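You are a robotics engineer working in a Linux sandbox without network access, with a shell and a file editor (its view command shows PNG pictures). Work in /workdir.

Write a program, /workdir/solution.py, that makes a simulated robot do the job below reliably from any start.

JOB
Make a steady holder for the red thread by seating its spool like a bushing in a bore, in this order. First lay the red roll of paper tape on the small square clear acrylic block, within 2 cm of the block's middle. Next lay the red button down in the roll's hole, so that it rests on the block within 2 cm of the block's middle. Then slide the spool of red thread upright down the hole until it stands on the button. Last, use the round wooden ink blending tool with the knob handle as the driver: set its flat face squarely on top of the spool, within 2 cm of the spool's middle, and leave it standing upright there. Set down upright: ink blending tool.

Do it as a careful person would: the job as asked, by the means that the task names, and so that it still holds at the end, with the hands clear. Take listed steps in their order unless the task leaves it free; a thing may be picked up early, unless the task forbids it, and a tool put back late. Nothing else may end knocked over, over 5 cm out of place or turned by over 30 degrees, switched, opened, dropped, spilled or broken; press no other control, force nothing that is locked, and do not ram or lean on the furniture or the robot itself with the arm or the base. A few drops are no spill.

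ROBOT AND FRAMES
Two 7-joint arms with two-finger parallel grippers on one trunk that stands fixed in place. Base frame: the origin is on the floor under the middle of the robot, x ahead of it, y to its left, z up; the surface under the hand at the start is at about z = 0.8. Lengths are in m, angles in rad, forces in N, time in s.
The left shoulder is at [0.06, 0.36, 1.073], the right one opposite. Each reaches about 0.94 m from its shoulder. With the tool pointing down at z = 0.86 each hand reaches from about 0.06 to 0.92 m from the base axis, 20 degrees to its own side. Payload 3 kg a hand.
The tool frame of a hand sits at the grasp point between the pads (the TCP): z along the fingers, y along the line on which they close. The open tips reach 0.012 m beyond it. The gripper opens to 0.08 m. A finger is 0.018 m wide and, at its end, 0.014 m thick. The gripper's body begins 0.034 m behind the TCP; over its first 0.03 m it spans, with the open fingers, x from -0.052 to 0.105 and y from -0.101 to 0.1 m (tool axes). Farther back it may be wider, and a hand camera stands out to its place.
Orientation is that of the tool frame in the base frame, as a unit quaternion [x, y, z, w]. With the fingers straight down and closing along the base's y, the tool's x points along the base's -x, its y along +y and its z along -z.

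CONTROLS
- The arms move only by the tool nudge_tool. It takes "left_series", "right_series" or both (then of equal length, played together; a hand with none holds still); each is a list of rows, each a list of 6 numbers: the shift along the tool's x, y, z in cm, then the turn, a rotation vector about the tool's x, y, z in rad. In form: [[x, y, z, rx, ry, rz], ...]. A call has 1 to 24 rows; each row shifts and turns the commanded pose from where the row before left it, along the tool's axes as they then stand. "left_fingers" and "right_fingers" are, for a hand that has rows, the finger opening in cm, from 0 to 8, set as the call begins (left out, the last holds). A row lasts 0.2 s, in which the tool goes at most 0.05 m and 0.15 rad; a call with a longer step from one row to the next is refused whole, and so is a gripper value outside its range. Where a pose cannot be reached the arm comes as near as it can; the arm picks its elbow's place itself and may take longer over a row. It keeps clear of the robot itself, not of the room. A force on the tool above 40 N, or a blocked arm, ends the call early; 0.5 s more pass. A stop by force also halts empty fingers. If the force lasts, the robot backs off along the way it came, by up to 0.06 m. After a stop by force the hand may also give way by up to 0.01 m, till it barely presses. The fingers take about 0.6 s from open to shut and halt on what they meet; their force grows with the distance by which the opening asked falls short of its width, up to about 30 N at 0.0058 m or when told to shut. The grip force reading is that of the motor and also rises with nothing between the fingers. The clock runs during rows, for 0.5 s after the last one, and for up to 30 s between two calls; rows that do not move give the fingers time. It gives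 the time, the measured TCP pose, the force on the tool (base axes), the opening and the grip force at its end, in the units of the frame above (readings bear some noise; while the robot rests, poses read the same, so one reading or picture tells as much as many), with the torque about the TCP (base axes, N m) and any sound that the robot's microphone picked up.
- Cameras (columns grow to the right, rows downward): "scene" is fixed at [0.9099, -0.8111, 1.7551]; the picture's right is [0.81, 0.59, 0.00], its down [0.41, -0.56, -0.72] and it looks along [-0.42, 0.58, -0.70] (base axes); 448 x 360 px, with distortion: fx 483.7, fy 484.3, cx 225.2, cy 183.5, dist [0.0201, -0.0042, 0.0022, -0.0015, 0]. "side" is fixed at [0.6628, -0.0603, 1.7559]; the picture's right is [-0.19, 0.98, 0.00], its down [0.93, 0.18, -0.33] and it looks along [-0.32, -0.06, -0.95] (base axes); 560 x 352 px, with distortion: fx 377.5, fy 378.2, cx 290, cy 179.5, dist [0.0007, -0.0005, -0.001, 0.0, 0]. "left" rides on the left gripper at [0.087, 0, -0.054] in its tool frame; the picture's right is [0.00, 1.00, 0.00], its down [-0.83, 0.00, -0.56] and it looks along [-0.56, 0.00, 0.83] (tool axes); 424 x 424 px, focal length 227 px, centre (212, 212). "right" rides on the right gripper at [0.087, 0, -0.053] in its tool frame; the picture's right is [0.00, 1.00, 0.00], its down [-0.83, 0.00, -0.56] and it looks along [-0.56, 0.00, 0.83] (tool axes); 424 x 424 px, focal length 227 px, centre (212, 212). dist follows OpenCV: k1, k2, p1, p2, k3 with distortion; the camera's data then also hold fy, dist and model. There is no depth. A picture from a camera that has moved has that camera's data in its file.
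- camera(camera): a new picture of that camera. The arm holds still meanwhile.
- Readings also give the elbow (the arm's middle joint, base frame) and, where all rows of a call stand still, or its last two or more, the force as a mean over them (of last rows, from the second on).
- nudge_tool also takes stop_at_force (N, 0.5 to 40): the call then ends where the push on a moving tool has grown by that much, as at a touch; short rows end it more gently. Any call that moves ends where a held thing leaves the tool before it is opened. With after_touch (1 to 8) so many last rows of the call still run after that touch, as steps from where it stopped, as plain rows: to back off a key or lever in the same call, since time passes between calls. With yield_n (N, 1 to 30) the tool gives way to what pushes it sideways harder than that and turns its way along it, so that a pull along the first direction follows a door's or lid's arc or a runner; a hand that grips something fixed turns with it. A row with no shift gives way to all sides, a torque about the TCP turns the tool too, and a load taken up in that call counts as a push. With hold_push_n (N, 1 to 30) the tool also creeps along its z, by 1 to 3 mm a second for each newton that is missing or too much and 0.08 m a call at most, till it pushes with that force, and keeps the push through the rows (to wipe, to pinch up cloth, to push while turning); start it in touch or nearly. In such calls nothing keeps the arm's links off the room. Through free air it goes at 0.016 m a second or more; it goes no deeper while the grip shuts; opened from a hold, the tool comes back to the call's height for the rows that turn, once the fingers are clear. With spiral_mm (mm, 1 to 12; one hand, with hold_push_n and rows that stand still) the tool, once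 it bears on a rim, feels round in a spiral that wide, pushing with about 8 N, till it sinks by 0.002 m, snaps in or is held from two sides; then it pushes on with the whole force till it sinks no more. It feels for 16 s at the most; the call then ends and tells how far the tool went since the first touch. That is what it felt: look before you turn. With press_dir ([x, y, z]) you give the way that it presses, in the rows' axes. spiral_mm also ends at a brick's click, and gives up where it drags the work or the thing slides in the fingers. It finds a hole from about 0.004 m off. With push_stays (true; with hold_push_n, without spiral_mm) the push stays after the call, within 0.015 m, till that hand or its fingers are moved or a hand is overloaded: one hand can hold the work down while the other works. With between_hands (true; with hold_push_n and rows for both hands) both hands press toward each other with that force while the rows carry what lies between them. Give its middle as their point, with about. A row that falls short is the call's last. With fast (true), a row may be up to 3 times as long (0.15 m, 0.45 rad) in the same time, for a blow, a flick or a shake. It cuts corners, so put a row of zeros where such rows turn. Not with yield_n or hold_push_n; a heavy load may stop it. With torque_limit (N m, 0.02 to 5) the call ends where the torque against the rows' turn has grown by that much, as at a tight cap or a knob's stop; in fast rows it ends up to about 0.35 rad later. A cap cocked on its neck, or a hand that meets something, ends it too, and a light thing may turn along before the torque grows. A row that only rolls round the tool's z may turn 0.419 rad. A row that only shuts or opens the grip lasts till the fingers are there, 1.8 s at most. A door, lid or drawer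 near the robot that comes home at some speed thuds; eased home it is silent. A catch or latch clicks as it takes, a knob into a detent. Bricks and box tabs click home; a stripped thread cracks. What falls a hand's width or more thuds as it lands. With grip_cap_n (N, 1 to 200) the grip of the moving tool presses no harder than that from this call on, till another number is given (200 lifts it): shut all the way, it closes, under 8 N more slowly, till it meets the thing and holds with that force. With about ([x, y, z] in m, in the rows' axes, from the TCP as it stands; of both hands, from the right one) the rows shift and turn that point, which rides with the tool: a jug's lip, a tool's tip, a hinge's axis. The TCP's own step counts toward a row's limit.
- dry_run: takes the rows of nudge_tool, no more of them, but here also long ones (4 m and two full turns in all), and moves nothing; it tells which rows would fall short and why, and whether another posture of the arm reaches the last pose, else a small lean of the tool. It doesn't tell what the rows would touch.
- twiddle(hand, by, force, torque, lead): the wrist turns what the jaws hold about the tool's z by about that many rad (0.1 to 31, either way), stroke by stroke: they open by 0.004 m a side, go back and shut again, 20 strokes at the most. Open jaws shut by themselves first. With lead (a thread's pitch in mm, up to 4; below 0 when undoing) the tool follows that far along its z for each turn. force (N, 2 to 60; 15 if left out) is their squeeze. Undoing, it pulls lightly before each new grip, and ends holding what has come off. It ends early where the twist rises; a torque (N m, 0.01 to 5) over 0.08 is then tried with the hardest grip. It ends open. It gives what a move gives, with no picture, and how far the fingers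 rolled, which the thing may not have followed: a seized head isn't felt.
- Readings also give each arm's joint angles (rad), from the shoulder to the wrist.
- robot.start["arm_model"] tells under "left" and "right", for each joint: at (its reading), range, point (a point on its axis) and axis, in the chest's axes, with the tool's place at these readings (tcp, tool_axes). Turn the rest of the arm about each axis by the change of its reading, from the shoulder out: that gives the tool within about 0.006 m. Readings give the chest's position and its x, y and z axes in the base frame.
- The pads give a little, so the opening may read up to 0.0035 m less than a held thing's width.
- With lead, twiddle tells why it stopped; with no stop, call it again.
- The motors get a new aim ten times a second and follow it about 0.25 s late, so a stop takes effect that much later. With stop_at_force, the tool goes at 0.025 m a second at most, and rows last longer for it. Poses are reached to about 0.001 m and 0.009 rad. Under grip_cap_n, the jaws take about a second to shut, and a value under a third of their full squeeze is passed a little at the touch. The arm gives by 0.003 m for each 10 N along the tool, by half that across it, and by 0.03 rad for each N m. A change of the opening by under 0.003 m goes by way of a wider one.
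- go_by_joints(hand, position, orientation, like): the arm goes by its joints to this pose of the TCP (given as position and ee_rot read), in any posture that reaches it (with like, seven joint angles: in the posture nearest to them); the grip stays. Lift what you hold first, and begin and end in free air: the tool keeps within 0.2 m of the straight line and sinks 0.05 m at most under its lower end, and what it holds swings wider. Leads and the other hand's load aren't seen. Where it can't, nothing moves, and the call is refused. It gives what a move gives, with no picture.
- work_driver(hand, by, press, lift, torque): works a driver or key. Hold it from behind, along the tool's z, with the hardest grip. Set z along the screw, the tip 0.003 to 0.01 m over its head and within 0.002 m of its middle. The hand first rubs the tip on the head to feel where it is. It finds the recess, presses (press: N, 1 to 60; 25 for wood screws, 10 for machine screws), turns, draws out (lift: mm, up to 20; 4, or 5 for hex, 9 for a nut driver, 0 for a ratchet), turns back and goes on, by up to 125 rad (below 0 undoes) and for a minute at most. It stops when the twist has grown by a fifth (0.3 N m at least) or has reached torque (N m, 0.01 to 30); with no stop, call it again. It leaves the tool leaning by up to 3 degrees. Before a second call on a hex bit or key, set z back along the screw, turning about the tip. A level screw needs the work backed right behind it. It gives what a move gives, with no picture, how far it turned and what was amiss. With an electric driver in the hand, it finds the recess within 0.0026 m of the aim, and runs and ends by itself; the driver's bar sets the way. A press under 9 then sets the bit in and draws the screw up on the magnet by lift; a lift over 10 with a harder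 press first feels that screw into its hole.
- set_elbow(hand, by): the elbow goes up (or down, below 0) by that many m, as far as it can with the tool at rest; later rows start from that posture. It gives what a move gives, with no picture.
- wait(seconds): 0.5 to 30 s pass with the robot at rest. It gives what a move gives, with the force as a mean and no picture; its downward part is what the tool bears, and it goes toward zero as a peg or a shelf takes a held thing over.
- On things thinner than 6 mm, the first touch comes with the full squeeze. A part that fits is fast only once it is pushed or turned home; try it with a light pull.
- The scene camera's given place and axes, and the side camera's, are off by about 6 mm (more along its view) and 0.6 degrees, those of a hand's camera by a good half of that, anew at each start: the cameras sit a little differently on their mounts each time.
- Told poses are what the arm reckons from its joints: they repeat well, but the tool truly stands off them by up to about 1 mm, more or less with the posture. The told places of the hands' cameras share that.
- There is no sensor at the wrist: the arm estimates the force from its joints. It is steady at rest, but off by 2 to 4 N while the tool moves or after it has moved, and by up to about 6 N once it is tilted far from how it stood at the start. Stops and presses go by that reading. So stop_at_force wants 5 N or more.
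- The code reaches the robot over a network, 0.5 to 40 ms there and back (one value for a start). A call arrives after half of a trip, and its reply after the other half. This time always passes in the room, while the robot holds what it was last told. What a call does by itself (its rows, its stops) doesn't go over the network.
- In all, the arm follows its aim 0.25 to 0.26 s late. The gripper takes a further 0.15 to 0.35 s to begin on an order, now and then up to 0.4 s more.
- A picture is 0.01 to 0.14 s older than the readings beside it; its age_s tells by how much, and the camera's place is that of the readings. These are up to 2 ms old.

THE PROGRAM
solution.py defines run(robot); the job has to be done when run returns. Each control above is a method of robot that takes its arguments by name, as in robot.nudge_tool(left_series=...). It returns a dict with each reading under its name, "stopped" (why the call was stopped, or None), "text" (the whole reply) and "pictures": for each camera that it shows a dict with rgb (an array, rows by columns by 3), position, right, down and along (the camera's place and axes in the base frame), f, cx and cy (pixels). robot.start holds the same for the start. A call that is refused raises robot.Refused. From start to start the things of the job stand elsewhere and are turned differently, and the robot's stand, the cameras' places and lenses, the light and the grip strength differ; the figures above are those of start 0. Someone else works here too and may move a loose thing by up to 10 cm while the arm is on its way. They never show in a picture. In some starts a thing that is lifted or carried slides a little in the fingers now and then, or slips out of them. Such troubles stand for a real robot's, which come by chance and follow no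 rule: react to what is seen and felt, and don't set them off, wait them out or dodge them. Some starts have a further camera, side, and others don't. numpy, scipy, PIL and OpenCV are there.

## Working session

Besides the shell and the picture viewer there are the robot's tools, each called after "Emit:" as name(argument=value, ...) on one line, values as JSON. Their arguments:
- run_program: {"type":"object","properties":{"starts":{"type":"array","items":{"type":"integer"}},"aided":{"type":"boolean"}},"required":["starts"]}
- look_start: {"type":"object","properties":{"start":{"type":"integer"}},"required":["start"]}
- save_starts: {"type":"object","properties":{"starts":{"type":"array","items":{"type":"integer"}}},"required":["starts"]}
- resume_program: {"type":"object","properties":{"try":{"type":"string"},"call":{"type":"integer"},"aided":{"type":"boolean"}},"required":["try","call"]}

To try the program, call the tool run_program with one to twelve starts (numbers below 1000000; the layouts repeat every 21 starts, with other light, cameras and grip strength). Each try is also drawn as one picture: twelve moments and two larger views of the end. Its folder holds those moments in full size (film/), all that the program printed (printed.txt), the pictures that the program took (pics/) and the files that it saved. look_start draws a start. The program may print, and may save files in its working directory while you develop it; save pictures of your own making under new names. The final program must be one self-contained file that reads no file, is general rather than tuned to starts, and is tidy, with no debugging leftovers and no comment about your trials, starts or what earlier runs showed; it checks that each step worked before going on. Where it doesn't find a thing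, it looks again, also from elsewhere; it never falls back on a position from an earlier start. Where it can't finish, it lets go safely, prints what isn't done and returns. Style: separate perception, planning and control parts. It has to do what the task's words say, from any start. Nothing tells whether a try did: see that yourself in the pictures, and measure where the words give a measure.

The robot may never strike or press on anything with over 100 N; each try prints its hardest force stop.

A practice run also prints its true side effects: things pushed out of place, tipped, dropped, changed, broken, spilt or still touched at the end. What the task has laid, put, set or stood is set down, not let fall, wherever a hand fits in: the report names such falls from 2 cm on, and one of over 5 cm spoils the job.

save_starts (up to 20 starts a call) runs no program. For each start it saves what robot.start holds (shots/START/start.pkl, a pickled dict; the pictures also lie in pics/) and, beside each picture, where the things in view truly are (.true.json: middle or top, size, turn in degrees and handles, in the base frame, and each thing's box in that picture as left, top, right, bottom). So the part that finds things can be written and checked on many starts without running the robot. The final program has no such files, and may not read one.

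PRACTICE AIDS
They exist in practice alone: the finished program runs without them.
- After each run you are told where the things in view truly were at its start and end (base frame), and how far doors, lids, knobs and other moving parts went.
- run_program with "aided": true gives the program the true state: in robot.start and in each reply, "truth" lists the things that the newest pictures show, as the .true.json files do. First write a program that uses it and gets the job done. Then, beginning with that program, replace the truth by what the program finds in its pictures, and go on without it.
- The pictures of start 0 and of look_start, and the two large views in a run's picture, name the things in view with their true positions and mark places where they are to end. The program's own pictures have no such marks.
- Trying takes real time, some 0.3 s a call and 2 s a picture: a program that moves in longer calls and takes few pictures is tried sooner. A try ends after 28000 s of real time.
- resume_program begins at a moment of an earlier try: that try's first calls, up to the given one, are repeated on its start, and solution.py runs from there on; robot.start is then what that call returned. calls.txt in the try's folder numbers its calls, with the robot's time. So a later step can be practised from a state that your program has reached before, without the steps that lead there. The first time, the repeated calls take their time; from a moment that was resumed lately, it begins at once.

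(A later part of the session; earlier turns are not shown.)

```bash
cd /workdir && grep -n -B8 -A3 "check_spool None" runs/030_start1/debug.txt | cut -c1-200; cat dev/e13.py dev/e14.py dev/e15.py | cut -c1-220; grep -h "##\|limit" runs/01[5-7]_start0/printed.txt | cut -c1-250 | head -30
```

```text
207-      TRUE block [ 0.713 -0.058  0.809] 0
208-      TRUE spool [ 0.714 -0.061  0.85 ] 1
209-    124 inspect/measure r rows 15 t 242.1 p [0.7125, -0.0596, 0.9555] F [-1.1, -3.3, 0.2] w 0.0799 
210-    125 pic 31
211-  > triangulate thread spool[713.9, -60.7, 827.0]s0.99 
212-  > measure [thread spool[713.9, -60.7, 827.0]s0.99, [view, view]] 
213-  > inspect [thread spool[713.9, -60.7, 827.0]s0.99, [view, view]] 
214-  > fit_spool_in_roll [tape roll[714.1, -60.2, 813.3]s0.93, thread spool[713.5, -60.7, 827.1]ax[0.009, 0.002, 1.0]s0.99] 
215:  > check_spool None 
216-  > whereabouts blending tool[429.1, 99.3, 800.0]s0.77 
217-  > plan_transfer right pose[429.1, 99.3, 854.0]h0.89l0.00 pose[713.9, -60.6, 924.1]h2.00l0.00 
218-    126 fetch/measure r rows 23 t 247.8 p [0.4285, 0.0983, 0.9494] F [-2.9, -0.3, 0.4] w 0.0799 
def run(robot):
    R=A(robot,'right'); b=np.array([0,0,0.0296]); foot=R.p+R.R.apply(b)
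    R.go(R.p+[0,0,0.008],down(0.3+0.26),say=False)
    I=Ins(R,b,[foot[0],foot[1],0.829],sign=-1,axis='x'); a=0.47
    R.go(*I.pose(0,0.012,0),step=0.005,say=False)
    R.go(*I.pose(0,0.012,a),step=0.005,astep=0.06,say=False)
    R.go(*I.pose(0,0.002,a),step=0.001,say=False); I.bias[2]=0.002; I.rep('in')
    for F in (8,14,20,26,28): I.step(F,a,0)
    R.pic('deep')
    for k in range(3):
        for c in (0.06,0.12,0.0,-0.06,-0.12,0):
            I.step(28,a,0,c,tag=f'c{c}')
            if abs(c)>0.1: R.pic(f'c{c}')
            if I.foot()[2]<-0.009: break
        R.pic('mid')
        if I.foot()[2]<-0.009: break
    dump()
def run(robot):
    R=A(robot,'right'); R0=down(0.3); S=['spool','roll']
    J=Ins(R,[0,0,0.0126],[0.6603,-0.0595,0.8715]); J.R0=R0
    R.go(*J.pose(0,0.004,0),step=0.005,say=False); J.bias[2]=0.004; J.rep('over')
    for F in (8,16,24,32,35): J.step(F,0)
    for d in (0.026,0.034,0.042):
        z=J.bias[2]; k=d/0.017
        R.go(*J.pose(J.bias[0]*(1+k*0.7),z-d,0,J.bias[1]*(1+k*0.7)),step=0.05,say=False); J.rep(f'stroke {d}'); print(W.last['stopped'])
        R.pic('s',show=S)
        import re
        if float(re.search(r'at (\d+) N',W.last['stopped'] or 'at 0 N').group(1))>80: break
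        J.bias[2]=J.foot()[2]; J.bias[:2]=0
        R.go(*J.pose(0,J.bias[2],0),step=0.005,say=False)
        for F in (16,28,34): J.step(F,0,dmax=0.007)
    R.sync()
    R.go(R.p+[0,0,0.03],R0); R.pic('end',show=S)
    dump()
import re
def peak():
    m=re.search(r'at (\d+) N',W.last['stopped'] or ''); return float(m.group(1)) if m else 0
def run(robot):
    R=A(robot,'right'); R0=down(0.3); S=['spool','roll']
    top=np.array([0.660,-0.060,0.8715+0.0126-0.0005])
    for v in (0.03,0.05,0.07,0.09,0.11,0.13,0.15,0.18,0.21):
        R.go(top+[0,0,0.02],R0,say=False)
        R.go(top-[0,0,0.025],R0,step=v*0.2,say=False)
        f=peak(); print('v',v,'peak',f,'p',R.p,[(x['name'].split()[-1],x['centre'],x['tilt']) for x in W.last['truth'] if x['name'].split()[-1] in S][:3])
        R.sync(); R.go(R.p+[0,0,0.02],say=False); R.pic(f'v{v}',show=S)
        c=truth('thread spool')[0]; top[:2]=c[:2]; top[2]=c[2]+0.0215+0.0126
        if f>75: break
    dump()
## in s,t,h [0.1 0.8 5.6] tilt 27.0 F [-1.8 -0.1  6.9] T [-0.04 -0.2 ]  [('roll', [0.661, -0.058, 0.822], 1), ('block', [0.662, -0.058, 0.809], 1), ('spool', [0.667, -0.066, 0.853], 27)]
##  F8 a0.47 s,t,h [-1.1 -0.4  1.4] tilt 27.0 F [-1.   1.6  3.5] T [-0.   -0.15]  [('roll', [0.661, -0.06, 0.822], 0), ('block', [0.663, -0.058, 0.809], 0), ('spool', [0.665, -0.066, 0.849], 27)]
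##  F14 a0.47 s,t,h [-0.4  0.2  1.1] tilt 27.1 F [-0.9 -0.6 10.1] T [-0.01 -0.05]  [('roll', [0.662, -0.06, 0.822], 0), ('block', [0.663, -0.058, 0.809], 0), ('spool', [0.666, -0.066, 0.849], 27)]
##  F20 a0.47 s,t,h [0.  0.8 0.3] tilt 27.2 F [-1.3 -1.  16.4] T [-0.11  0.05]  [('roll', [0.663, -0.06, 0.821], 1), ('block', [0.663, -0.058, 0.809], 1), ('spool', [0.667, -0.066, 0.848], 27)]
##  F26 a0.47 s,t,h [ 0.2  1.1 -0.4] tilt 27.3 F [-2.2  0.3 20.6] T [-0.19  0.11]  [('roll', [0.663, -0.06, 0.821], 1), ('block', [0.663, -0.058, 0.809], 1), ('spool', [0.667, -0.067, 0.847], 28)]
##  F28 a0.47 s,t,h [ 0.5  1.4 -1. ] tilt 27.4 F [-1.6  1.6 25.7] T [-0.2   0.13]  [('roll', [0.663, -0.06, 0.821], 1), ('block', [0.663, -0.058, 0.809], 1), ('spool', [0.668, -0.067, 0.847], 28)]
## c0.06 F28 a0.47 s,t,h [ 1.   2.1 -1.6] tilt 27.5 F [-0.7  5.4 28.3] T [-0.34  0.13]  [('roll', [0.663, -0.06, 0.821], 2), ('block', [0.663, -0.058, 0.809], 1), ('spool', [0.667, -0.068, 0.847], 29)]
## c0.12 F28 a0.47 s,t,h [ 1.5  0.2 -1.1] tilt 27.4 F [-0.7  8.9 27.6] T [-0.34  0.2 ]  [('roll', [0.661, -0.062, 0.821], 3), ('block', [0.663, -0.059, 0.809], 2), ('spool', [0.665, -0.07, 0.847], 29)]
## c0.0 F28 a0.47 s,t,h [ 1.  -0.5 -2.1] tilt 27.4 F [ 0.3  2.8 23.8] T [-0.    0.36]  [('roll', [0.661, -0.062, 0.821], 1), ('block', [0.662, -0.059, 0.809], 1), ('spool', [0.666, -0.068, 0.846], 29)]
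## c-0.06 F28 a0.47 s,t,h [ 0.8 -0.7 -2.4] tilt 27.4 F [ 1.8 -0.7 28. ] T [-0.01  0.16]  [('roll', [0.661, -0.062, 0.821], 0), ('block', [0.662, -0.059, 0.809], 1), ('spool', [0.667, -0.068, 0.846], 30)]
## c-0.12 F28 a0.47 s,t,h [ 0.6 -1.  -2.7] tilt 27.3 F [ 2.8 -3.6 27.1] T [-0.04  0.17]  [('roll', [0.661, -0.061, 0.821], 1), ('block', [0.662, -0.059, 0.809], 0), ('spool', [0.668, -0.067, 0.846], 31)]
## c0 F28 a0.47 s,t,h [-0.6  0.9 -3.3] tilt 27.3 F [ 2.2  2.5 29.1] T [-0.07  0.23]  [('roll', [0.661, -0.061, 0.821], 1), ('block', [0.662, -0.058, 0.809], 1), ('spool', [0.666, -0.067, 0.846], 29)]
## c0.06 F28 a0.47 s,t,h [-0.6  1.  -2.9] tilt 27.3 F [ 0.4  5.8 26.7] T [-0.29  0.37]  [('roll', [0.66, -0.061, 0.821], 2), ('block', [0.662, -0.058, 0.809], 1), ('spool', [0.665, -0.068, 0.846], 29)]
## c0.12 F28 a0.47 s,t,h [-0.8  0.7 -2.9] tilt 27.1 F [-0.9  7.8 28.7] T [-0.36  0.28]  [('roll', [0.659, -0.062, 0.821], 2), ('block', [0.662, -0.059, 0.809], 2), ('spool', [0.664, -0.068, 0.846], 28)]
## c0.0 F28 a0.47 s,t,h [-0.5 -0.9 -3.8] tilt 27.3 F [-0.6  3.  26.2] T [-0.08  0.23]  [('roll', [0.659, -0.062, 0.821], 1), ('block', [0.661, -0.059, 0.809], 1), ('spool', [0.665, -0.068, 0.846], 30)]
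## c-0.06 F28 a0.47 s,t,h [-0.5 -1.3 -4. ] tilt 27.4 F [ 0.  -0.7 27. ] T [0.02 0.28]  [('roll', [0.659, -0.062, 0.821], 0), ('block', [0.661, -0.059, 0.809], 1), ('spool', [0.666, -0.068, 0.846], 30)]
## c-0.12 F28 a0.47 s,t,h [-0.4 -0.9 -4.4] tilt 27.7 F [-0.8 -3.5 28.3] T [-0.15  0.25]  [('roll', [0.66, -0.062, 0.821], 0), ('block', [0.662, -0.059, 0.809], 0), ('spool', [0.668, -0.067, 0.846], 32)]
## c0 F28 a0.47 s,t,h [-0.6  0.8 -4.3] tilt 27.5 F [-3.6  4.1 26.7] T [-0.26  0.26]  [('roll', [0.66, -0.062, 0.821], 1), ('block', [0.662, -0.059, 0.809], 1), ('spool', [0.666, -0.068, 0.846], 30)]
## c0.06 F28 a0.47 s,t,h [-0.2  1.2 -4.4] tilt 27.6 F [-3.6  6.9 28.7] T [-0.2   0.27]  [('roll', [0.66, -0.062, 0.821], 2), ('block', [0.661, -0.059, 0.809], 1), ('spool', [0.665, -0.069, 0.846], 29)]
## c0.12 F28 a0.47 s,t,h [ 0.2  0.6 -4.3] tilt 27.3 F [-3.2  8.6 27.7] T [-0.28  0.39]  [('roll', [0.659, -0.063, 0.821], 2), ('block', [0.661, -0.059, 0.809], 1), ('spool', [0.664, -0.07, 0.846], 29)]
## c0.0 F28 a0.47 s,t,h [ 0.3 -0.6 -5.1] tilt 27.4 F [-1.9  3.2 26.7] T [-0.07  0.19]  [('roll', [0.659, -0.064, 0.821], 1), ('block', [0.661, -0.06, 0.809], 1), ('spool', [0.666, -0.07, 0.846], 30)]
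## c-0.06 F28 a0.47 s,t,h [ 0.2 -1.3 -5.5] tilt 27.1 F [-0.1 -0.1 26.4] T [-0.05  0.26]  [('roll', [0.659, -0.064, 0.821], 0), ('block', [0.661, -0.06, 0.809], 1), ('spool', [0.666, -0.069, 0.846], 31)]
## c-0.12 F28 a0.47 s,t,h [ 0.6 -1.1 -5.5] tilt 27.5 F [-0.6 -4.9 30.6] T [-0.09  0.12]  [('roll', [0.66, -0.063, 0.821], 0), ('block', [0.661, -0.06, 0.809], 0), ('spool', [0.668, -0.068, 0.846], 32)]
## c0 F28 a0.47 s,t,h [ 0.   0.7 -5.7] tilt 27.3 F [-1.9  1.8 26.5] T [-0.13  0.25]  [('roll', [0.66, -0.063, 0.821], 1), ('block', [0.661, -0.06, 0.809], 1), ('spool', [0.667, -0.069, 0.846], 30)]
## over s,t,h [-0.5  0.1  4.6] tilt -0.1 F [-1.  -1.5  0.2] T [ 0.1  -0.06]  [('roll', [0.66, -0.06, 0.822], 0), ('block', [0.662, -0.059, 0.809], 0), ('spool', [0.66, -0.06, 0.85], 2)]
##  F8 a0 s,t,h [-1.   0.1  0.5] tilt -0.1 F [-1.2 -2.1  1.1] T [ 0.16 -0.13]  [('roll', [0.66, -0.06, 0.822], 0), ('block', [0.662, -0.059, 0.809], 0), ('spool', [0.66, -0.06, 0.85], 2)]
##  F16 a0 s,t,h [-0.3  0.2 -0.4] tilt 0.4 F [-2.2 -1.2  7.5] T [ 0.15 -0.06]  [('roll', [0.66, -0.06, 0.821], 0), ('block', [0.662, -0.059, 0.809], 0), ('spool', [0.659, -0.06, 0.85], 1)]
##  F24 a0 s,t,h [-0.8  0.1 -0.7] tilt 0.5 F [-0.2 -0.2 12.9] T [ 0.16 -0.03]  [('roll', [0.66, -0.06, 0.821], 0), ('block', [0.662, -0.058, 0.809], 0), ('spool', [0.66, -0.06, 0.85], 1)]
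##  F32 a0 s,t,h [-0.8 -0.1 -0.9] tilt 0.7 F [ 0.3 -0.4 18.8] T [ 0.19 -0.06]  [('roll', [0.66, -0.06, 0.821], 0), ('block', [0.662, -0.058, 0.809], 0), ('spool', [0.66, -0.06, 0.849], 1)]
##  F35 a0 s,t,h [-1.1 -0.2 -0.8] tilt 0.8 F [ 1.  -0.5 23.7] T [ 0.23 -0.08]  [('roll', [0.66, -0.059, 0.821], 0), ('block', [0.662, -0.058, 0.809], 1), ('spool', [0.66, -0.059, 0.849], 1)]
```

```bash
cd /workdir; ls; ls src dev runs | head -120; wc -l src/*
```

```text
__pycache__
dev
pics
runs
shots
solution.py
src
start0
dev:
a.png
b.png
base.py
brief.sh
build.sh
cam.py
collect.py
crop.py
data.py
e1.py
e10.py
e11.py
e12.py
e13.py
e14.py
e15.py
e16.py
e17.py
e18.py
e19.py
e2.py
e20.py
e21.py
e3.py
e4.py
e5.py
e6.py
e7.py
e8.py
e9.py
ed.py
ins.py
lib.py
m0.png
m3.png
mont.py
sc.png
sd.png
sheet.py
showlog.py
src_v1
t1.py
t2.py
t3.py
t4.py
t5.py
t6.py
t7.py
t8.py
tile.py

runs:
003_start0
004_start0
005_start0
006_start0
007_start0
008_start0
009_start0
010_start0
011_start0
012_start0
013_start0
014_start0
015_start0
016_start0
017_start0
018_start0
019_start0
020_start0
021_start0
022_start0
023_start1
023_start10
023_start2
023_start3
023_start4
023_start5
023_start6
023_start7
023_start8
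023_start9
024_start3
025_start3
026_start3
027_start0
027_start2
027_start3
027_start7
028_start2
029_start2
030_start1
030_start4
030_start5
030_start6
030_start7
030_start8

src:
00_head.py
10_things.py
20_perception.py
30_planning.py
40_control.py
50_bench.py
60_job.py
90_debug.py
   23 src/00_head.py
  128 src/10_things.py
  444 src/20_perception.py
  280 src/30_planning.py
  141 src/40_control.py
  285 src/50_bench.py
  139 src/60_job.py
   96 src/90_debug.py
 1536 total
```

```bash
cd /workdir; cat src/00* src/10_things.py
```

```text
"""Build a thread holder: tape roll on the acrylic block, button in its hole, spool, blending tool.

Parts: the things (known shapes), perception (pictures to places), planning (places to hand poses),
control (hand poses to robot calls) and the job (the steps, their checks and their retries).
Lengths are in m, angles in rad and forces in N, all in the base frame unless said otherwise.
"""
from dataclasses import dataclass, field, replace
from functools import cached_property
from itertools import product

import cv2
import numpy as np
from scipy.optimize import least_squares
from scipy.spatial.transform import Rotation

MM = 0.001
UP = np.array([0.0, 0.0, 1.0])
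TABLE_Z = 0.8
WORK_AREA = ((0.15, 1.0), (-0.6, 0.6))  # x and y limits within which things are looked for


class Trouble(Exception):
    """A step cannot be finished."""


# =====================================================================================
# The things
# =====================================================================================

# Colours as (green / red, blue / red, brightness against the table).
TABLE = (0.87, 0.70, 1.0)
TAPE = (0.41, 0.44, 1.05)
TAPE_SIDE = (0.48, 0.45, 0.62)
CARDBOARD = (0.76, 0.58, 0.8)
HOLLOW = (0.84, 0.68, 0.48)
RED = (0.33, 0.28, 0.8)
WHITE = (0.99, 0.99, 1.3)
WOOD = (0.80, 0.57, 1.0)
FOAM = (0.91, 0.81, 0.6)


@dataclass(frozen=True)
class Shape:
    """A solid of revolution.

    The outline runs from the middle of the foot out, up and in to the middle of the top. Each
    entry is a point (radius, height) in mm and the colour of the band that leads to it.
    """
    name: str
    outline: tuple
    grip_height: float  # of the TCP over the foot
    grip_width: float   # what the gripper reads when it holds the thing there
    least_score: float  # a match below this is not the thing
    droop: float = None  # of its axis when it lies on its side; None if it does not tip over

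    @property
    def radius(self):
        return MM * max(radius for radius, _, _ in self.outline)

    @property
    def height(self):
        return MM * max(height for _, height, _ in self.outline)


ROLL = Shape("tape roll", (
    (0, 0, None), (13.5, 0, HOLLOW), (15.4, 0, CARDBOARD), (20.8, 0, TAPE), (20.8, 15, TAPE_SIDE),
    (15.4, 15, TAPE), (13.5, 15, CARDBOARD), (0, 15, HOLLOW)),
    grip_height=18 * MM, grip_width=40 * MM, least_score=0.72)
BUTTON = Shape("red button", (
    (0, 0, None), (10.2, 0, RED), (10.2, 3, RED), (0, 3, RED)),
    grip_height=13.8 * MM, grip_width=20.5 * MM, least_score=0.72)
SPOOL = Shape("thread spool", (
    (0, 0, None), (3.2, 0, HOLLOW), (13.9, 0, WHITE), (13.9, 2.8, WHITE), (11.3, 7.2, WHITE),
    (12.3, 21.5, RED), (11.3, 35.8, RED), (13.9, 40.2, WHITE), (13.9, 43, WHITE), (3.2, 43, WHITE),
    (0, 43, HOLLOW)),
    grip_height=42 * MM, grip_width=27 * MM, least_score=0.72, droop=0.0)
TOOL = Shape("blending tool", (
    (0, 0, None), (16, 0, FOAM), (16, 9, FOAM), (16, 13.5, WOOD), (6, 16.5, WOOD), (4.8, 27, WOOD),
    (8.2, 39.5, WOOD), (10.3, 50.5, WOOD), (8.1, 61.5, WOOD), (3, 65, WOOD), (0, 65, WOOD)),
    grip_height=54 * MM, grip_width=19 * MM, least_score=0.6, droop=0.15)

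BLOCK_SIDE = 48 * MM
BLOCK_HEIGHT = 10 * MM
CIRCLE = np.array([(np.cos(angle), np.sin(angle)) for angle in np.radians(np.arange(0, 360, 9))])


@dataclass(frozen=True)
class Body:
    """A shape somewhere: the middle of its foot and the way from there to its top."""
    shape: Shape
    foot: np.ndarray
    axis: np.ndarray = field(default_factory=UP.copy)
    score: float = 0.0  # how well it matched the picture in which it was found

    def point(self, height):
        return self.foot + height * self.axis

    def ring(self, radius, height):
        """Points on a circle round the axis."""
        return self.point(height) + radius * CIRCLE @ np.linalg.svd(self.axis[None])[2][1:]

    @property
    def middle(self):
        return self.point(self.shape.height / 2)

    @property
    def top(self):
        return self.point(self.shape.height)

    @property
    def lying(self):
        return abs(self.axis[2]) < 0.7

    @property
    def ground(self):
        """The height of its lowest point."""
        spread = np.hypot(*self.axis[:2])
        return min(self.point(MM * height)[2] - MM * radius * spread for radius, height, _ in self.shape.outline)

    def moved(self, shift):
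        return replace(self, foot=self.foot + shift)

    def turned(self, turn):
        """Turned round its middle by a rotation vector."""
        axis = Rotation.from_rotvec(turn).apply(self.axis)
        return replace(self, foot=self.middle - axis * self.shape.height / 2, axis=axis)


def resting(shape, lying):
    """The ways in which a shape may rest on the table, with its middle over the origin."""
    if not lying:
        return [Body(shape, TABLE_Z * UP)]
    if shape.droop is None:
        return []
    body = Body(shape, np.zeros(3), np.array([np.cos(shape.droop), 0.0, -np.sin(shape.droop)]))
    body = body.moved(at_height(-body.middle, TABLE_Z - body.ground))
    return [body.turned(angle * UP) for angle in np.radians(np.arange(0, 360 if shape.droop else 180, 30))]


def gap(a, b):
    """Level distance between two points."""
    return float(np.hypot(a[0] - b[0], a[1] - b[1]))


def level(angle):
    """The level unit vector of a compass angle."""
    return np.array([np.cos(angle), np.sin(angle), 0.0])


def at_height(point, z):
    return np.array([point[0], point[1], z])
```

```bash
cd /workdir; cat src/20_perception.py
```

```text
# =====================================================================================
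# Perception
# =====================================================================================

BRIGHTNESS_WEIGHT = 0.1  # shadows change the brightness, so it counts for less than the hue
MISFIT_WEIGHTS = np.array([1.0, 1.0, 2.0])
OVERSAMPLING = 4
SEARCH_TILE = 32         # px
SQUARE_5 = np.ones((5, 5), np.uint8)
PERCHES = (0.0, 7 * MM, 14 * MM, 29 * MM)  # heights over the table at which a fallen thing is tried


class Camera:
    """A hand camera and its mount, which is refined from sightings of things at rest."""

    MOUNT_DOUBT = np.array([4 * MM] * 3 + [0.007] * 3)
    SIGHTING_DOUBT = 0.25  # px

    def __init__(self, picture, tcp, tool_axes):
        axes = np.column_stack([picture[key] for key in ("right", "down", "along")])
        self.told_place = tool_axes.T @ (np.asarray(picture["position"]) - tcp)
        self.told_axes = Rotation.from_matrix(tool_axes.T @ axes).as_matrix()
        self.focal = picture["f"]
        self.centre = np.array([picture["cx"], picture["cy"]]) - 0.5
        self.error = np.zeros(6)  # shift and turn of the mount in the tool frame
        self.calibrated = False

    def frame(self, tcp, tool_axes):
        turn = Rotation.from_rotvec(self.error[3:]).as_matrix()
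        return tcp + tool_axes @ (self.told_place + self.error[:3]), tool_axes @ turn @ self.told_axes

    def calibrate(self, sightings):
        """Fit the mount to (view, body) sightings of one thing; False if they do not agree."""
        marks = [(view, view.project(body.top)) for view, body in sightings]
        top = np.mean([body.top for _, body in sightings], axis=0)
        before = self.error

        def misses(unknowns):
            self.error = unknowns[:6] * self.MOUNT_DOUBT
            point = top + MM * np.append(unknowns[6:], 0)
            off = [(view.project(point) - pixel) / self.SIGHTING_DOUBT for view, pixel in marks]
            return np.concatenate(off + [unknowns[:6]])

        fit = least_squares(misses, np.zeros(8))
        agree = np.abs(misses(fit.x)).max() < 4
        if not agree:
            self.error = before
        return agree


@dataclass
class View:
    """A picture of a hand camera, with the hand's pose, opening and load when it was taken."""
    rgb: np.ndarray
    camera: Camera
    tcp: np.ndarray
    tool_axes: np.ndarray
    opening: float
    carried: list

    @property
    def eye(self):
        return self.camera.frame(self.tcp, self.tool_axes)[0]

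    def project(self, points):
        eye, axes = self.camera.frame(self.tcp, self.tool_axes)
        local = (points - eye) @ axes
        return self.camera.focal * local[..., :2] / np.maximum(local[..., 2:], 10 * MM) + self.camera.centre

    def cast(self, pixel, z):
        """The point at height z that a pixel shows, or None if its ray does not go down to z."""
        eye, axes = self.camera.frame(self.tcp, self.tool_axes)
        ray = axes @ np.append((pixel - self.camera.centre) / self.camera.focal, 1.0)
        return eye + ray * (z - eye[2]) / ray[2] if ray[2] < -0.2 else None

    def shows(self, point):
        column, row = np.round(self.project(point)).astype(int)
        rows, columns = self.free.shape
        return 0 <= row < rows and 0 <= column < columns and bool(self.free[row, column])

    @cached_property
    def free(self):
        """1 where the hand is not in the way."""
        mask = np.ones(self.rgb.shape[:2], np.uint8)
        pad = (2 if self.camera.calibrated else 6) * MM
        inner = self.opening / 2
        parts = [[(x, y, -34 * MM + pad) for x in (-0.1, 32 * MM) for y in (-0.1, 0.1)]]
        for side in (-1, 1):
            corners = [(inner - pad, 13 * MM + pad), (inner + 14 * MM + pad, 13 * MM + pad),
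                       (inner - pad, -34 * MM), (inner + 30 * MM + pad, -34 * MM)]
            parts.append([(x, side * y, z) for x in (-10 * MM - pad, 10 * MM + pad) for y, z in corners])
        for part in parts:
            pixels = self.project(self.tcp + np.array(part) @ self.tool_axes.T)
            cv2.fillConvexPoly(mask, cv2.convexHull(np.round(pixels).astype(np.int32)), 0)
        return mask

    @cached_property
    def colours(self):
        """Per pixel green / red, blue / red and weighted log brightness, balanced on the table."""
        red, green, blue = cv2.split(cv2.GaussianBlur(self.rgb.astype(np.float32), (0, 0), 0.6) + 4)
        hue = np.dstack([green / red, blue / red]).clip(0, 1.3)
        wooden = (hue[..., 0] > 0.68) & (hue[..., 1] < np.minimum(0.85, hue[..., 0] - 0.07)) & (self.free > 0)
        if wooden.mean() > 0.1:
            hue *= np.array(TABLE[:2]) / np.median(hue[wooden], axis=0)
        return np.dstack([hue, BRIGHTNESS_WEIGHT * np.log(red / np.median(red))]).astype(np.float32)

    def from_above(self, layer, points):
        """A picture layer looked up at a grid of points; beyond the picture it is zero."""
        pixels = self.project(points).astype(np.float32)
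        return cv2.remap(layer, pixels[..., 0], pixels[..., 1], cv2.INTER_LINEAR)


def level_grid(centre, half_side, step, turn=0.0):
    """Points of a level square round centre; rows advance along the compass angle turn."""
    offsets = step * np.arange(-round(half_side / step), round(half_side / step) + 1)
    return centre + offsets[:, None, None] * level(turn) + offsets[None, :, None] * level(turn + np.pi / 2)


def colour_code(colour):
    return np.array([colour[0], colour[1], BRIGHTNESS_WEIGHT * np.log(colour[2])], np.float32)


def visible_bands(view, body):
    """A body's bands as (pixel points, colour), in the order in which they cover each other."""
    ring = body.ring(1.0, 0.0) - body.foot
    outline = body.shape.outline
    rings = view.project(np.array([body.point(MM * h) + MM * r * ring for r, h, _ in outline]))
    eye_height = (view.eye - body.foot) @ body.axis / MM
    bands = []
    for index, ((r0, h0, _), (r1, h1, colour)) in enumerate(zip(outline, outline[1:])):
        if h0 != h1 or (r0 > r1) == (eye_height > h0):
            bands.append((abs((h0 + h1) / 2 - eye_height), max(r0, r1), index, colour))
    return [(rings[index:index + 2].reshape(-1, 2), colour) for _, _, index, colour in sorted(bands, reverse=True)]


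def paint(bands, corner, size):
    """For each colour, the share of each pixel that it covers in a window of the picture."""
    palette = sorted({colour for _, colour in bands})
    canvas = np.zeros((size[1] * OVERSAMPLING, size[0] * OVERSAMPLING), np.uint8)
    for points, colour in bands:
        fine = np.round(((points - corner + 0.5) * OVERSAMPLING - 0.5) * 16).astype(np.int32)
        cv2.fillConvexPoly(canvas, cv2.convexHull(fine), palette.index(colour) + 1, shift=4)
    shares = [cv2.resize((canvas == index + 1).astype(np.float32), tuple(size), interpolation=cv2.INTER_AREA)
              for index in range(len(palette))]
    return palette, np.dstack(shares)


def window(layer, corner, size):
    """A part of a picture layer; beyond the picture it is zero."""
    shift = np.array([[1, 0, -corner[0]], [0, 1, -corner[1]]], np.float32)
    return cv2.warpAffine(layer, shift, tuple(size), flags=cv2.INTER_NEAREST)


class Template:
    """How a stack of bodies, the lowest first, and a narrow border round it should look in a view.

    Pixels that the hand or other bodies take up are left out.
    """

    def __init__(self, view, stack, others=()):
        self.view = view
        points = np.vstack([points for body in stack for points, _ in visible_bands(view, body)])
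        points = points.clip(-100, np.array(view.free.shape[::-1]) + 100)
        border = int(np.clip(5 * MM * view.camera.focal / np.linalg.norm(stack[-1].middle - view.eye), 4, 7))
        self.corner = np.floor(points.min(axis=0)).astype(int) - border
        self.size = np.ceil(points.max(axis=0)).astype(int) + border + 1 - self.corner
        palette, shares = self.draw(stack)
        self.colours = np.array([colour_code(colour) for colour in palette + [TABLE]])
        self.cover = shares.sum(axis=2)
        self.mask = cv2.distanceTransform((self.cover < 0.5).astype(np.uint8), cv2.DIST_L2, 3) <= border
        self.seen = self.mask & (window(view.free, self.corner, self.size) > 0)
        solid = shares[..., [colour != HOLLOW for colour in palette]].sum(axis=2)
        for other in [*others, *view.carried]:
            if all(other.shape is not body.shape for body in stack):
                taken = cv2.dilate(paint(visible_bands(view, other), self.corner, self.size)[1].sum(axis=2), SQUARE_5) > 0.1
                if other.middle[2] < stack[0].middle[2]:
                    taken &= cv2.erode(solid, SQUARE_5) < 0.9
                self.seen &= ~taken

    def draw(self, stack):
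        palette, shares = paint([band for body in stack for band in visible_bands(self.view, body)], self.corner, self.size)
        self.shares = cv2.GaussianBlur(np.dstack([shares, 1 - shares.sum(axis=2)]), (0, 0), 1.0)
        return palette, shares

    def samples(self):
        return self.shares[self.seen], window(self.view.colours, self.corner, self.size)[self.seen]

    def adopt_colours(self):
        """Take each part's colour from the picture, so that only the outline is compared."""
        shares, found = self.samples()
        pull = 3 * np.eye(len(self.colours))
        self.colours = np.linalg.solve(shares.T @ shares + pull, shares.T @ found + pull @ self.colours)

    def misfit(self, stack):
        """What is left of the picture when the best colouring of a slightly moved stack is taken from it."""
        self.draw(stack)
        shares, found = self.samples()
        colours = np.linalg.solve(shares.T @ shares + 0.1 * np.eye(shares.shape[1]), shares.T @ found)
        return ((shares @ colours - found) * MISFIT_WEIGHTS).ravel()

    def best_shift(self, reach, mask):
        """The shift in px, up to reach, at which the template is most like the picture, and that likeness."""
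        scene = window(self.view.colours, self.corner - reach, self.size + 2 * reach)
        scene[window(self.view.free, self.corner - reach, self.size + 2 * reach) == 0] = self.colours[-1]
        likeness = cv2.matchTemplate(scene, (self.shares @ self.colours).astype(np.float32),
                                     cv2.TM_CCOEFF_NORMED, mask=mask.astype(np.uint8))
        likeness = np.nan_to_num(likeness, posinf=0, neginf=0)
        row, column = np.unravel_index(likeness.argmax(), likeness.shape)
        shift = np.array([column, row], float) - reach
        if 0 < min(row, column) and max(row, column) < 2 * reach:
            for axis, (before, peak, after) in enumerate((likeness[row, column - 1:column + 2],
                                                          likeness[row - 1:row + 2, column])):
                shift[axis] += 0.5 * (after - before) / max(2 * peak - before - after, 1e-6)
        return shift, likeness[row, column]

    def score(self):
        """Likeness of the picture to the thing's own colours, marked down if it is too faint."""
        shares, found = self.samples()
        around = shares[:, -1] > 0.9
        if around.sum() < 10 or self.cover[self.seen].sum() < 0.4 * self.cover.sum():
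            return 0.0
        expected = shares @ np.vstack([self.colours[:-1], np.median(found[around], axis=0)])
        expected, found = expected - expected.mean(axis=0), found - found.mean(axis=0)
        shared = np.sum(expected * found)
        strength = shared / np.sum(expected ** 2)
        return float(shared / np.sqrt(np.sum(expected ** 2) * np.sum(found ** 2) + 1e-9) * np.clip(strength / 0.45, 0, 1))


def shifted(view, body, shift):
    """The body slid at its height so that its picture moves by shift px."""
    middle = view.cast(view.project(body.middle) + shift, body.middle[2])
    return body if middle is None else body.moved(middle - body.middle)


def fit(view, guess, reach=8, others=()):
    """The guess slid at its height to where it fits the view best, with its score."""
    body = guess
    for round_ in range(4):
        template = Template(view, [body], others)
        if template.seen.sum() < 30:
            return replace(body, score=0.0)
        if round_:
            template.adopt_colours()
        body = shifted(view, body, template.best_shift(2 if round_ else reach, template.seen)[0])
    return replace(body, score=Template(view, [body], others).score())


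def align(view, body, others=()):
    """A lying body turned and slid to where it fits the view best."""
    for step in (0.2, 0.1, 0.05) if body.lying else ():
        body = max((fit(view, body.turned(angle * UP), 3, others) for angle in (-step, 0, step)), key=lambda body: body.score)
    return body


def in_work_area(point):
    return all(low < value < high for value, (low, high) in zip(point, WORK_AREA))


def search(view, shape, lying=False):
    """Wherever in a view the shape seems to stand or lie on the table, the best match first."""
    rows, columns = view.free.shape
    hits = []
    for row, column, stance in product(range(SEARCH_TILE // 2, rows, SEARCH_TILE),
                                       range(SEARCH_TILE // 2, columns, SEARCH_TILE), resting(shape, lying)):
        middle = view.cast(np.array([column, row]), stance.middle[2])
        if middle is None or not in_work_area(middle) or np.linalg.norm(middle - view.eye) > 0.65:
            continue
        guess = stance.moved(middle - stance.middle)
        template = Template(view, [guess])
        shift, likeness = template.best_shift(SEARCH_TILE // 2 + 1, template.mask)
        if likeness > 0.45:
            hits.append(replace(shifted(view, guess, shift), score=likeness))
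    hits.sort(key=lambda hit: -hit.score)
    return [align(view, body) for body in distinct(fit(view, hit, reach=3) for hit in hits[:40])[:6]]


def distinct(bodies):
    """The bodies by falling score, without repeats of one place."""
    kept = []
    for body in sorted(bodies, key=lambda body: -body.score):
        if all(gap(body.middle, other.middle) > 15 * MM for other in kept):
            kept.append(body)
    return kept


@dataclass(frozen=True)
class Block:
    """The clear block: the middle of its top face and how well it matched."""
    middle: np.ndarray
    score: float


def block_scores(view, points, step):
    """For each point of a level grid, how clearly a square of the block's size dims the ground there."""
    light = np.log(view.from_above(view.rgb.astype(np.float32).mean(axis=2), points) + 4)
    light = cv2.morphologyEx(light, cv2.MORPH_CLOSE, np.ones((round(7 * MM / step),) * 2))
    layers = np.dstack([light, view.from_above(view.colours, points)[..., :2],
                        view.from_above(view.free.astype(np.float32), points)])
    inner, outer, third = (round(length / step) for length in
                           (BLOCK_SIDE / 2 - 3 * MM, BLOCK_SIDE / 2 + 6 * MM, BLOCK_SIDE / 3))
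    sides = []
    for axis in (0, 1):
        strips = cv2.blur(layers, (third | 1, 3) if axis == 0 else (3, third | 1))
        for side in (-1, 1):
            inside, outside = (np.roll(strips, side * distance, axis) for distance in (inner, outer))
            dimming = outside[..., 0] - inside[..., 0]
            tint = np.abs(outside[..., 1:3] - inside[..., 1:3]).max(axis=2)
            clear = np.minimum((0.9 - dimming) / 0.3, (0.2 - tint) / 0.08)
            edge = np.minimum(np.tanh(dimming / 0.13), clear).clip(-0.5, 1)
            edge *= np.minimum(inside[..., 3], outside[..., 3]) > 0.99
            sides.append(sum(np.roll(edge, along, 1 - axis) for along in (-third, 0, third)) / 3)
    total = 0.7 * np.mean(sides, axis=0) + 0.3 * np.min(sides, axis=0)
    total[:outer], total[-outer:], total[:, :outer], total[:, -outer:] = 0, 0, 0, 0
    return cv2.GaussianBlur(total, (0, 0), 1.0)


def search_blocks(view, centre, half_side, step=1.5 * MM):
    """Wherever round centre the clear block seems to lie, the best match first."""
    found = []
    for turn in np.radians(np.arange(0, 90, 7.5)):
        points = level_grid(at_height(centre, TABLE_Z + BLOCK_HEIGHT / 2), half_side + BLOCK_SIDE, step, turn)
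        scores = block_scores(view, points, step)
        peaks = (scores >= cv2.dilate(scores, np.ones((15, 15)))) & (scores > 0.3)
        found += [Block(point, float(score)) for point, score in zip(points[peaks], scores[peaks])
                  if in_work_area(point) and gap(point, centre) <= half_side]
    return distinct(found)


def rank(views, shape, fallen=False):
    """Likely places of a thing, the best first, judged by all the views that show them.

    A thing that has fallen may also lie on its side, or on top of something else.
    """
    def judged(lead):
        scores = [fit(view, lead, reach=5).score for view in views
                  if view.shows(lead.middle) and np.linalg.norm(lead.middle - view.eye) < 0.55]
        scores = [score for score in scores if score > 0]
        return replace(lead, score=(sum(scores) + 0.5) / (len(scores) + 1))

    leads = []
    for view, lying in product(views, (False, True) if fallen else (False,)):
        for body in search(view, shape, lying):
            ray = view.eye - body.middle
            leads += [judged(body.moved(ray * rise / ray[2])) for rise in (PERCHES if fallen else (0.0,))
                      if body.score > 0.5]
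    return [lead for lead in distinct(leads) if lead.score > 0.5]


def rank_blocks(views):
    """Likely places of the clear block, the best first, judged by the best two views of each."""
    found = [search_blocks(view, view.cast(view.camera.centre, TABLE_Z), 0.35, 2 * MM) for view in views]
    leads = []
    for lead in distinct(sum(found, [])):
        scores = sorted(max([block.score for block in blocks if gap(block.middle, lead.middle) < 20 * MM], default=0.3)
                        for blocks in found)
        leads.append(replace(lead, score=float(np.mean(scores[-2:]))))
    return [lead for lead in distinct(leads) if lead.score > 0.45]


def triangulate(views, guess, others=()):
    """The body placed in all three directions from views of different sides; None if they disagree."""
    body = guess
    if body.lying:
        body = replace(align(views[0], fit(views[0], body, 14, others), others), score=0.0)
    for reach in (14, 4):
        fits = [fit(view, body, reach, others) for view in views]
        rays = [found.middle - view.eye for view, found in zip(views, fits)]
        sideways = [np.eye(3) - np.outer(ray, ray) / (ray @ ray) for ray in rays]
        middle = np.linalg.solve(sum(sideways), sum(flat @ view.eye for flat, view in zip(sideways, views)))
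        if np.linalg.norm(middle - body.middle) > 40 * MM:
            return None
        body = replace(body.moved(middle - body.middle), score=float(np.mean([found.score for found in fits])))
    miss = max(np.linalg.norm(flat @ (middle - view.eye)) for flat, view in zip(sideways, views))
    return body if miss < 1.5 * MM and body.score >= body.shape.least_score else None


def polish(views, stack, freedoms, others=()):
    """A stack of bodies moved by least squares to where its drawing matches the views best.

    Each freedom names a body by its index, and a shift and a turn of one small step.
    """
    def nudged(amounts):
        bodies = list(stack)
        for amount, (index, shift, turn) in zip(amounts, freedoms):
            bodies[index] = bodies[index].moved(amount * shift).turned(amount * turn)
        return bodies

    def misfit(amounts):
        return np.concatenate([template.misfit(nudged(amounts)) for template in templates])

    amounts = np.zeros(len(freedoms))
    for _ in range(12):
        templates = [Template(view, nudged(amounts), others) for view in views]
        slopes = np.column_stack([misfit(amounts + step) - misfit(amounts - step) for step in np.eye(len(amounts))]) / 2
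        left = misfit(amounts)
        weights = (1 + (left / 0.1) ** 2) ** -0.5
        change = np.linalg.lstsq(slopes * weights[:, None], -left * weights, rcond=None)[0].clip(-5, 5)
        amounts += 1.4 * change
        if np.abs(change).max() < 0.1:
            break
    return nudged(amounts)


def slides(index, directions):
    return [(index, 0.3 * MM * direction, np.zeros(3)) for direction in directions]


def tilts(index, axes):
    return [(index, np.zeros(3), 0.015 * axis) for axis in axes]


def clutter_round(view, body):
    """Points near a thing where something other than the bare table shows."""
    points = level_grid(at_height(body.middle, body.ground + 3 * MM), 70 * MM, 2 * MM)
    own = paint(visible_bands(view, body), np.zeros(2), view.free.shape[::-1])[1].sum(axis=2)
    seen = view.from_above(view.free * (cv2.dilate(own, np.ones((7, 7))) == 0), points) > 0
    hue = view.from_above(view.colours, points)[..., :2]
    return points[seen & (np.abs(hue - TABLE[:2]).max(axis=2) > 0.17)]


def recognise(view, guess, others):
    """The thing at the guessed place or, if it has been moved, near it; None if it does not show."""
    body = fit(view, guess, 14, others)
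    if body.score >= guess.shape.least_score:
        return body
    leads = [fit(view, lead, 3, others) for lead in search(view, guess.shape) if gap(lead.foot, guess.foot) < 0.16]
    return next((lead for lead in distinct(leads) if lead.score >= guess.shape.least_score), None)


def fit_spool_in_roll(views, roll, spool, others):
    """The roll's exact place and the spool's exact place and tilt."""
    axes = np.eye(3)
    return polish(views, [roll, spool], slides(0, axes[:2]) + slides(1, axes) + tilts(1, axes[:2]), others)


def button_in_hole(view, roll):
    """Whether a view from straight above shows the button lying flat in the roll's hole."""
    points = level_grid(roll.point(BUTTON.height), 14 * MM, 0.5 * MM)
    offsets = points - roll.point(BUTTON.height)
    red = (view.from_above(view.colours, points)[..., 0] < 0.66) & (np.linalg.norm(offsets, axis=2) < 13 * MM)
    share = red.sum() * (0.5 * MM) ** 2 / (np.pi * BUTTON.radius ** 2)
    return share > 0.7 and np.linalg.norm(offsets[red].mean(axis=0)) < 4 * MM
```

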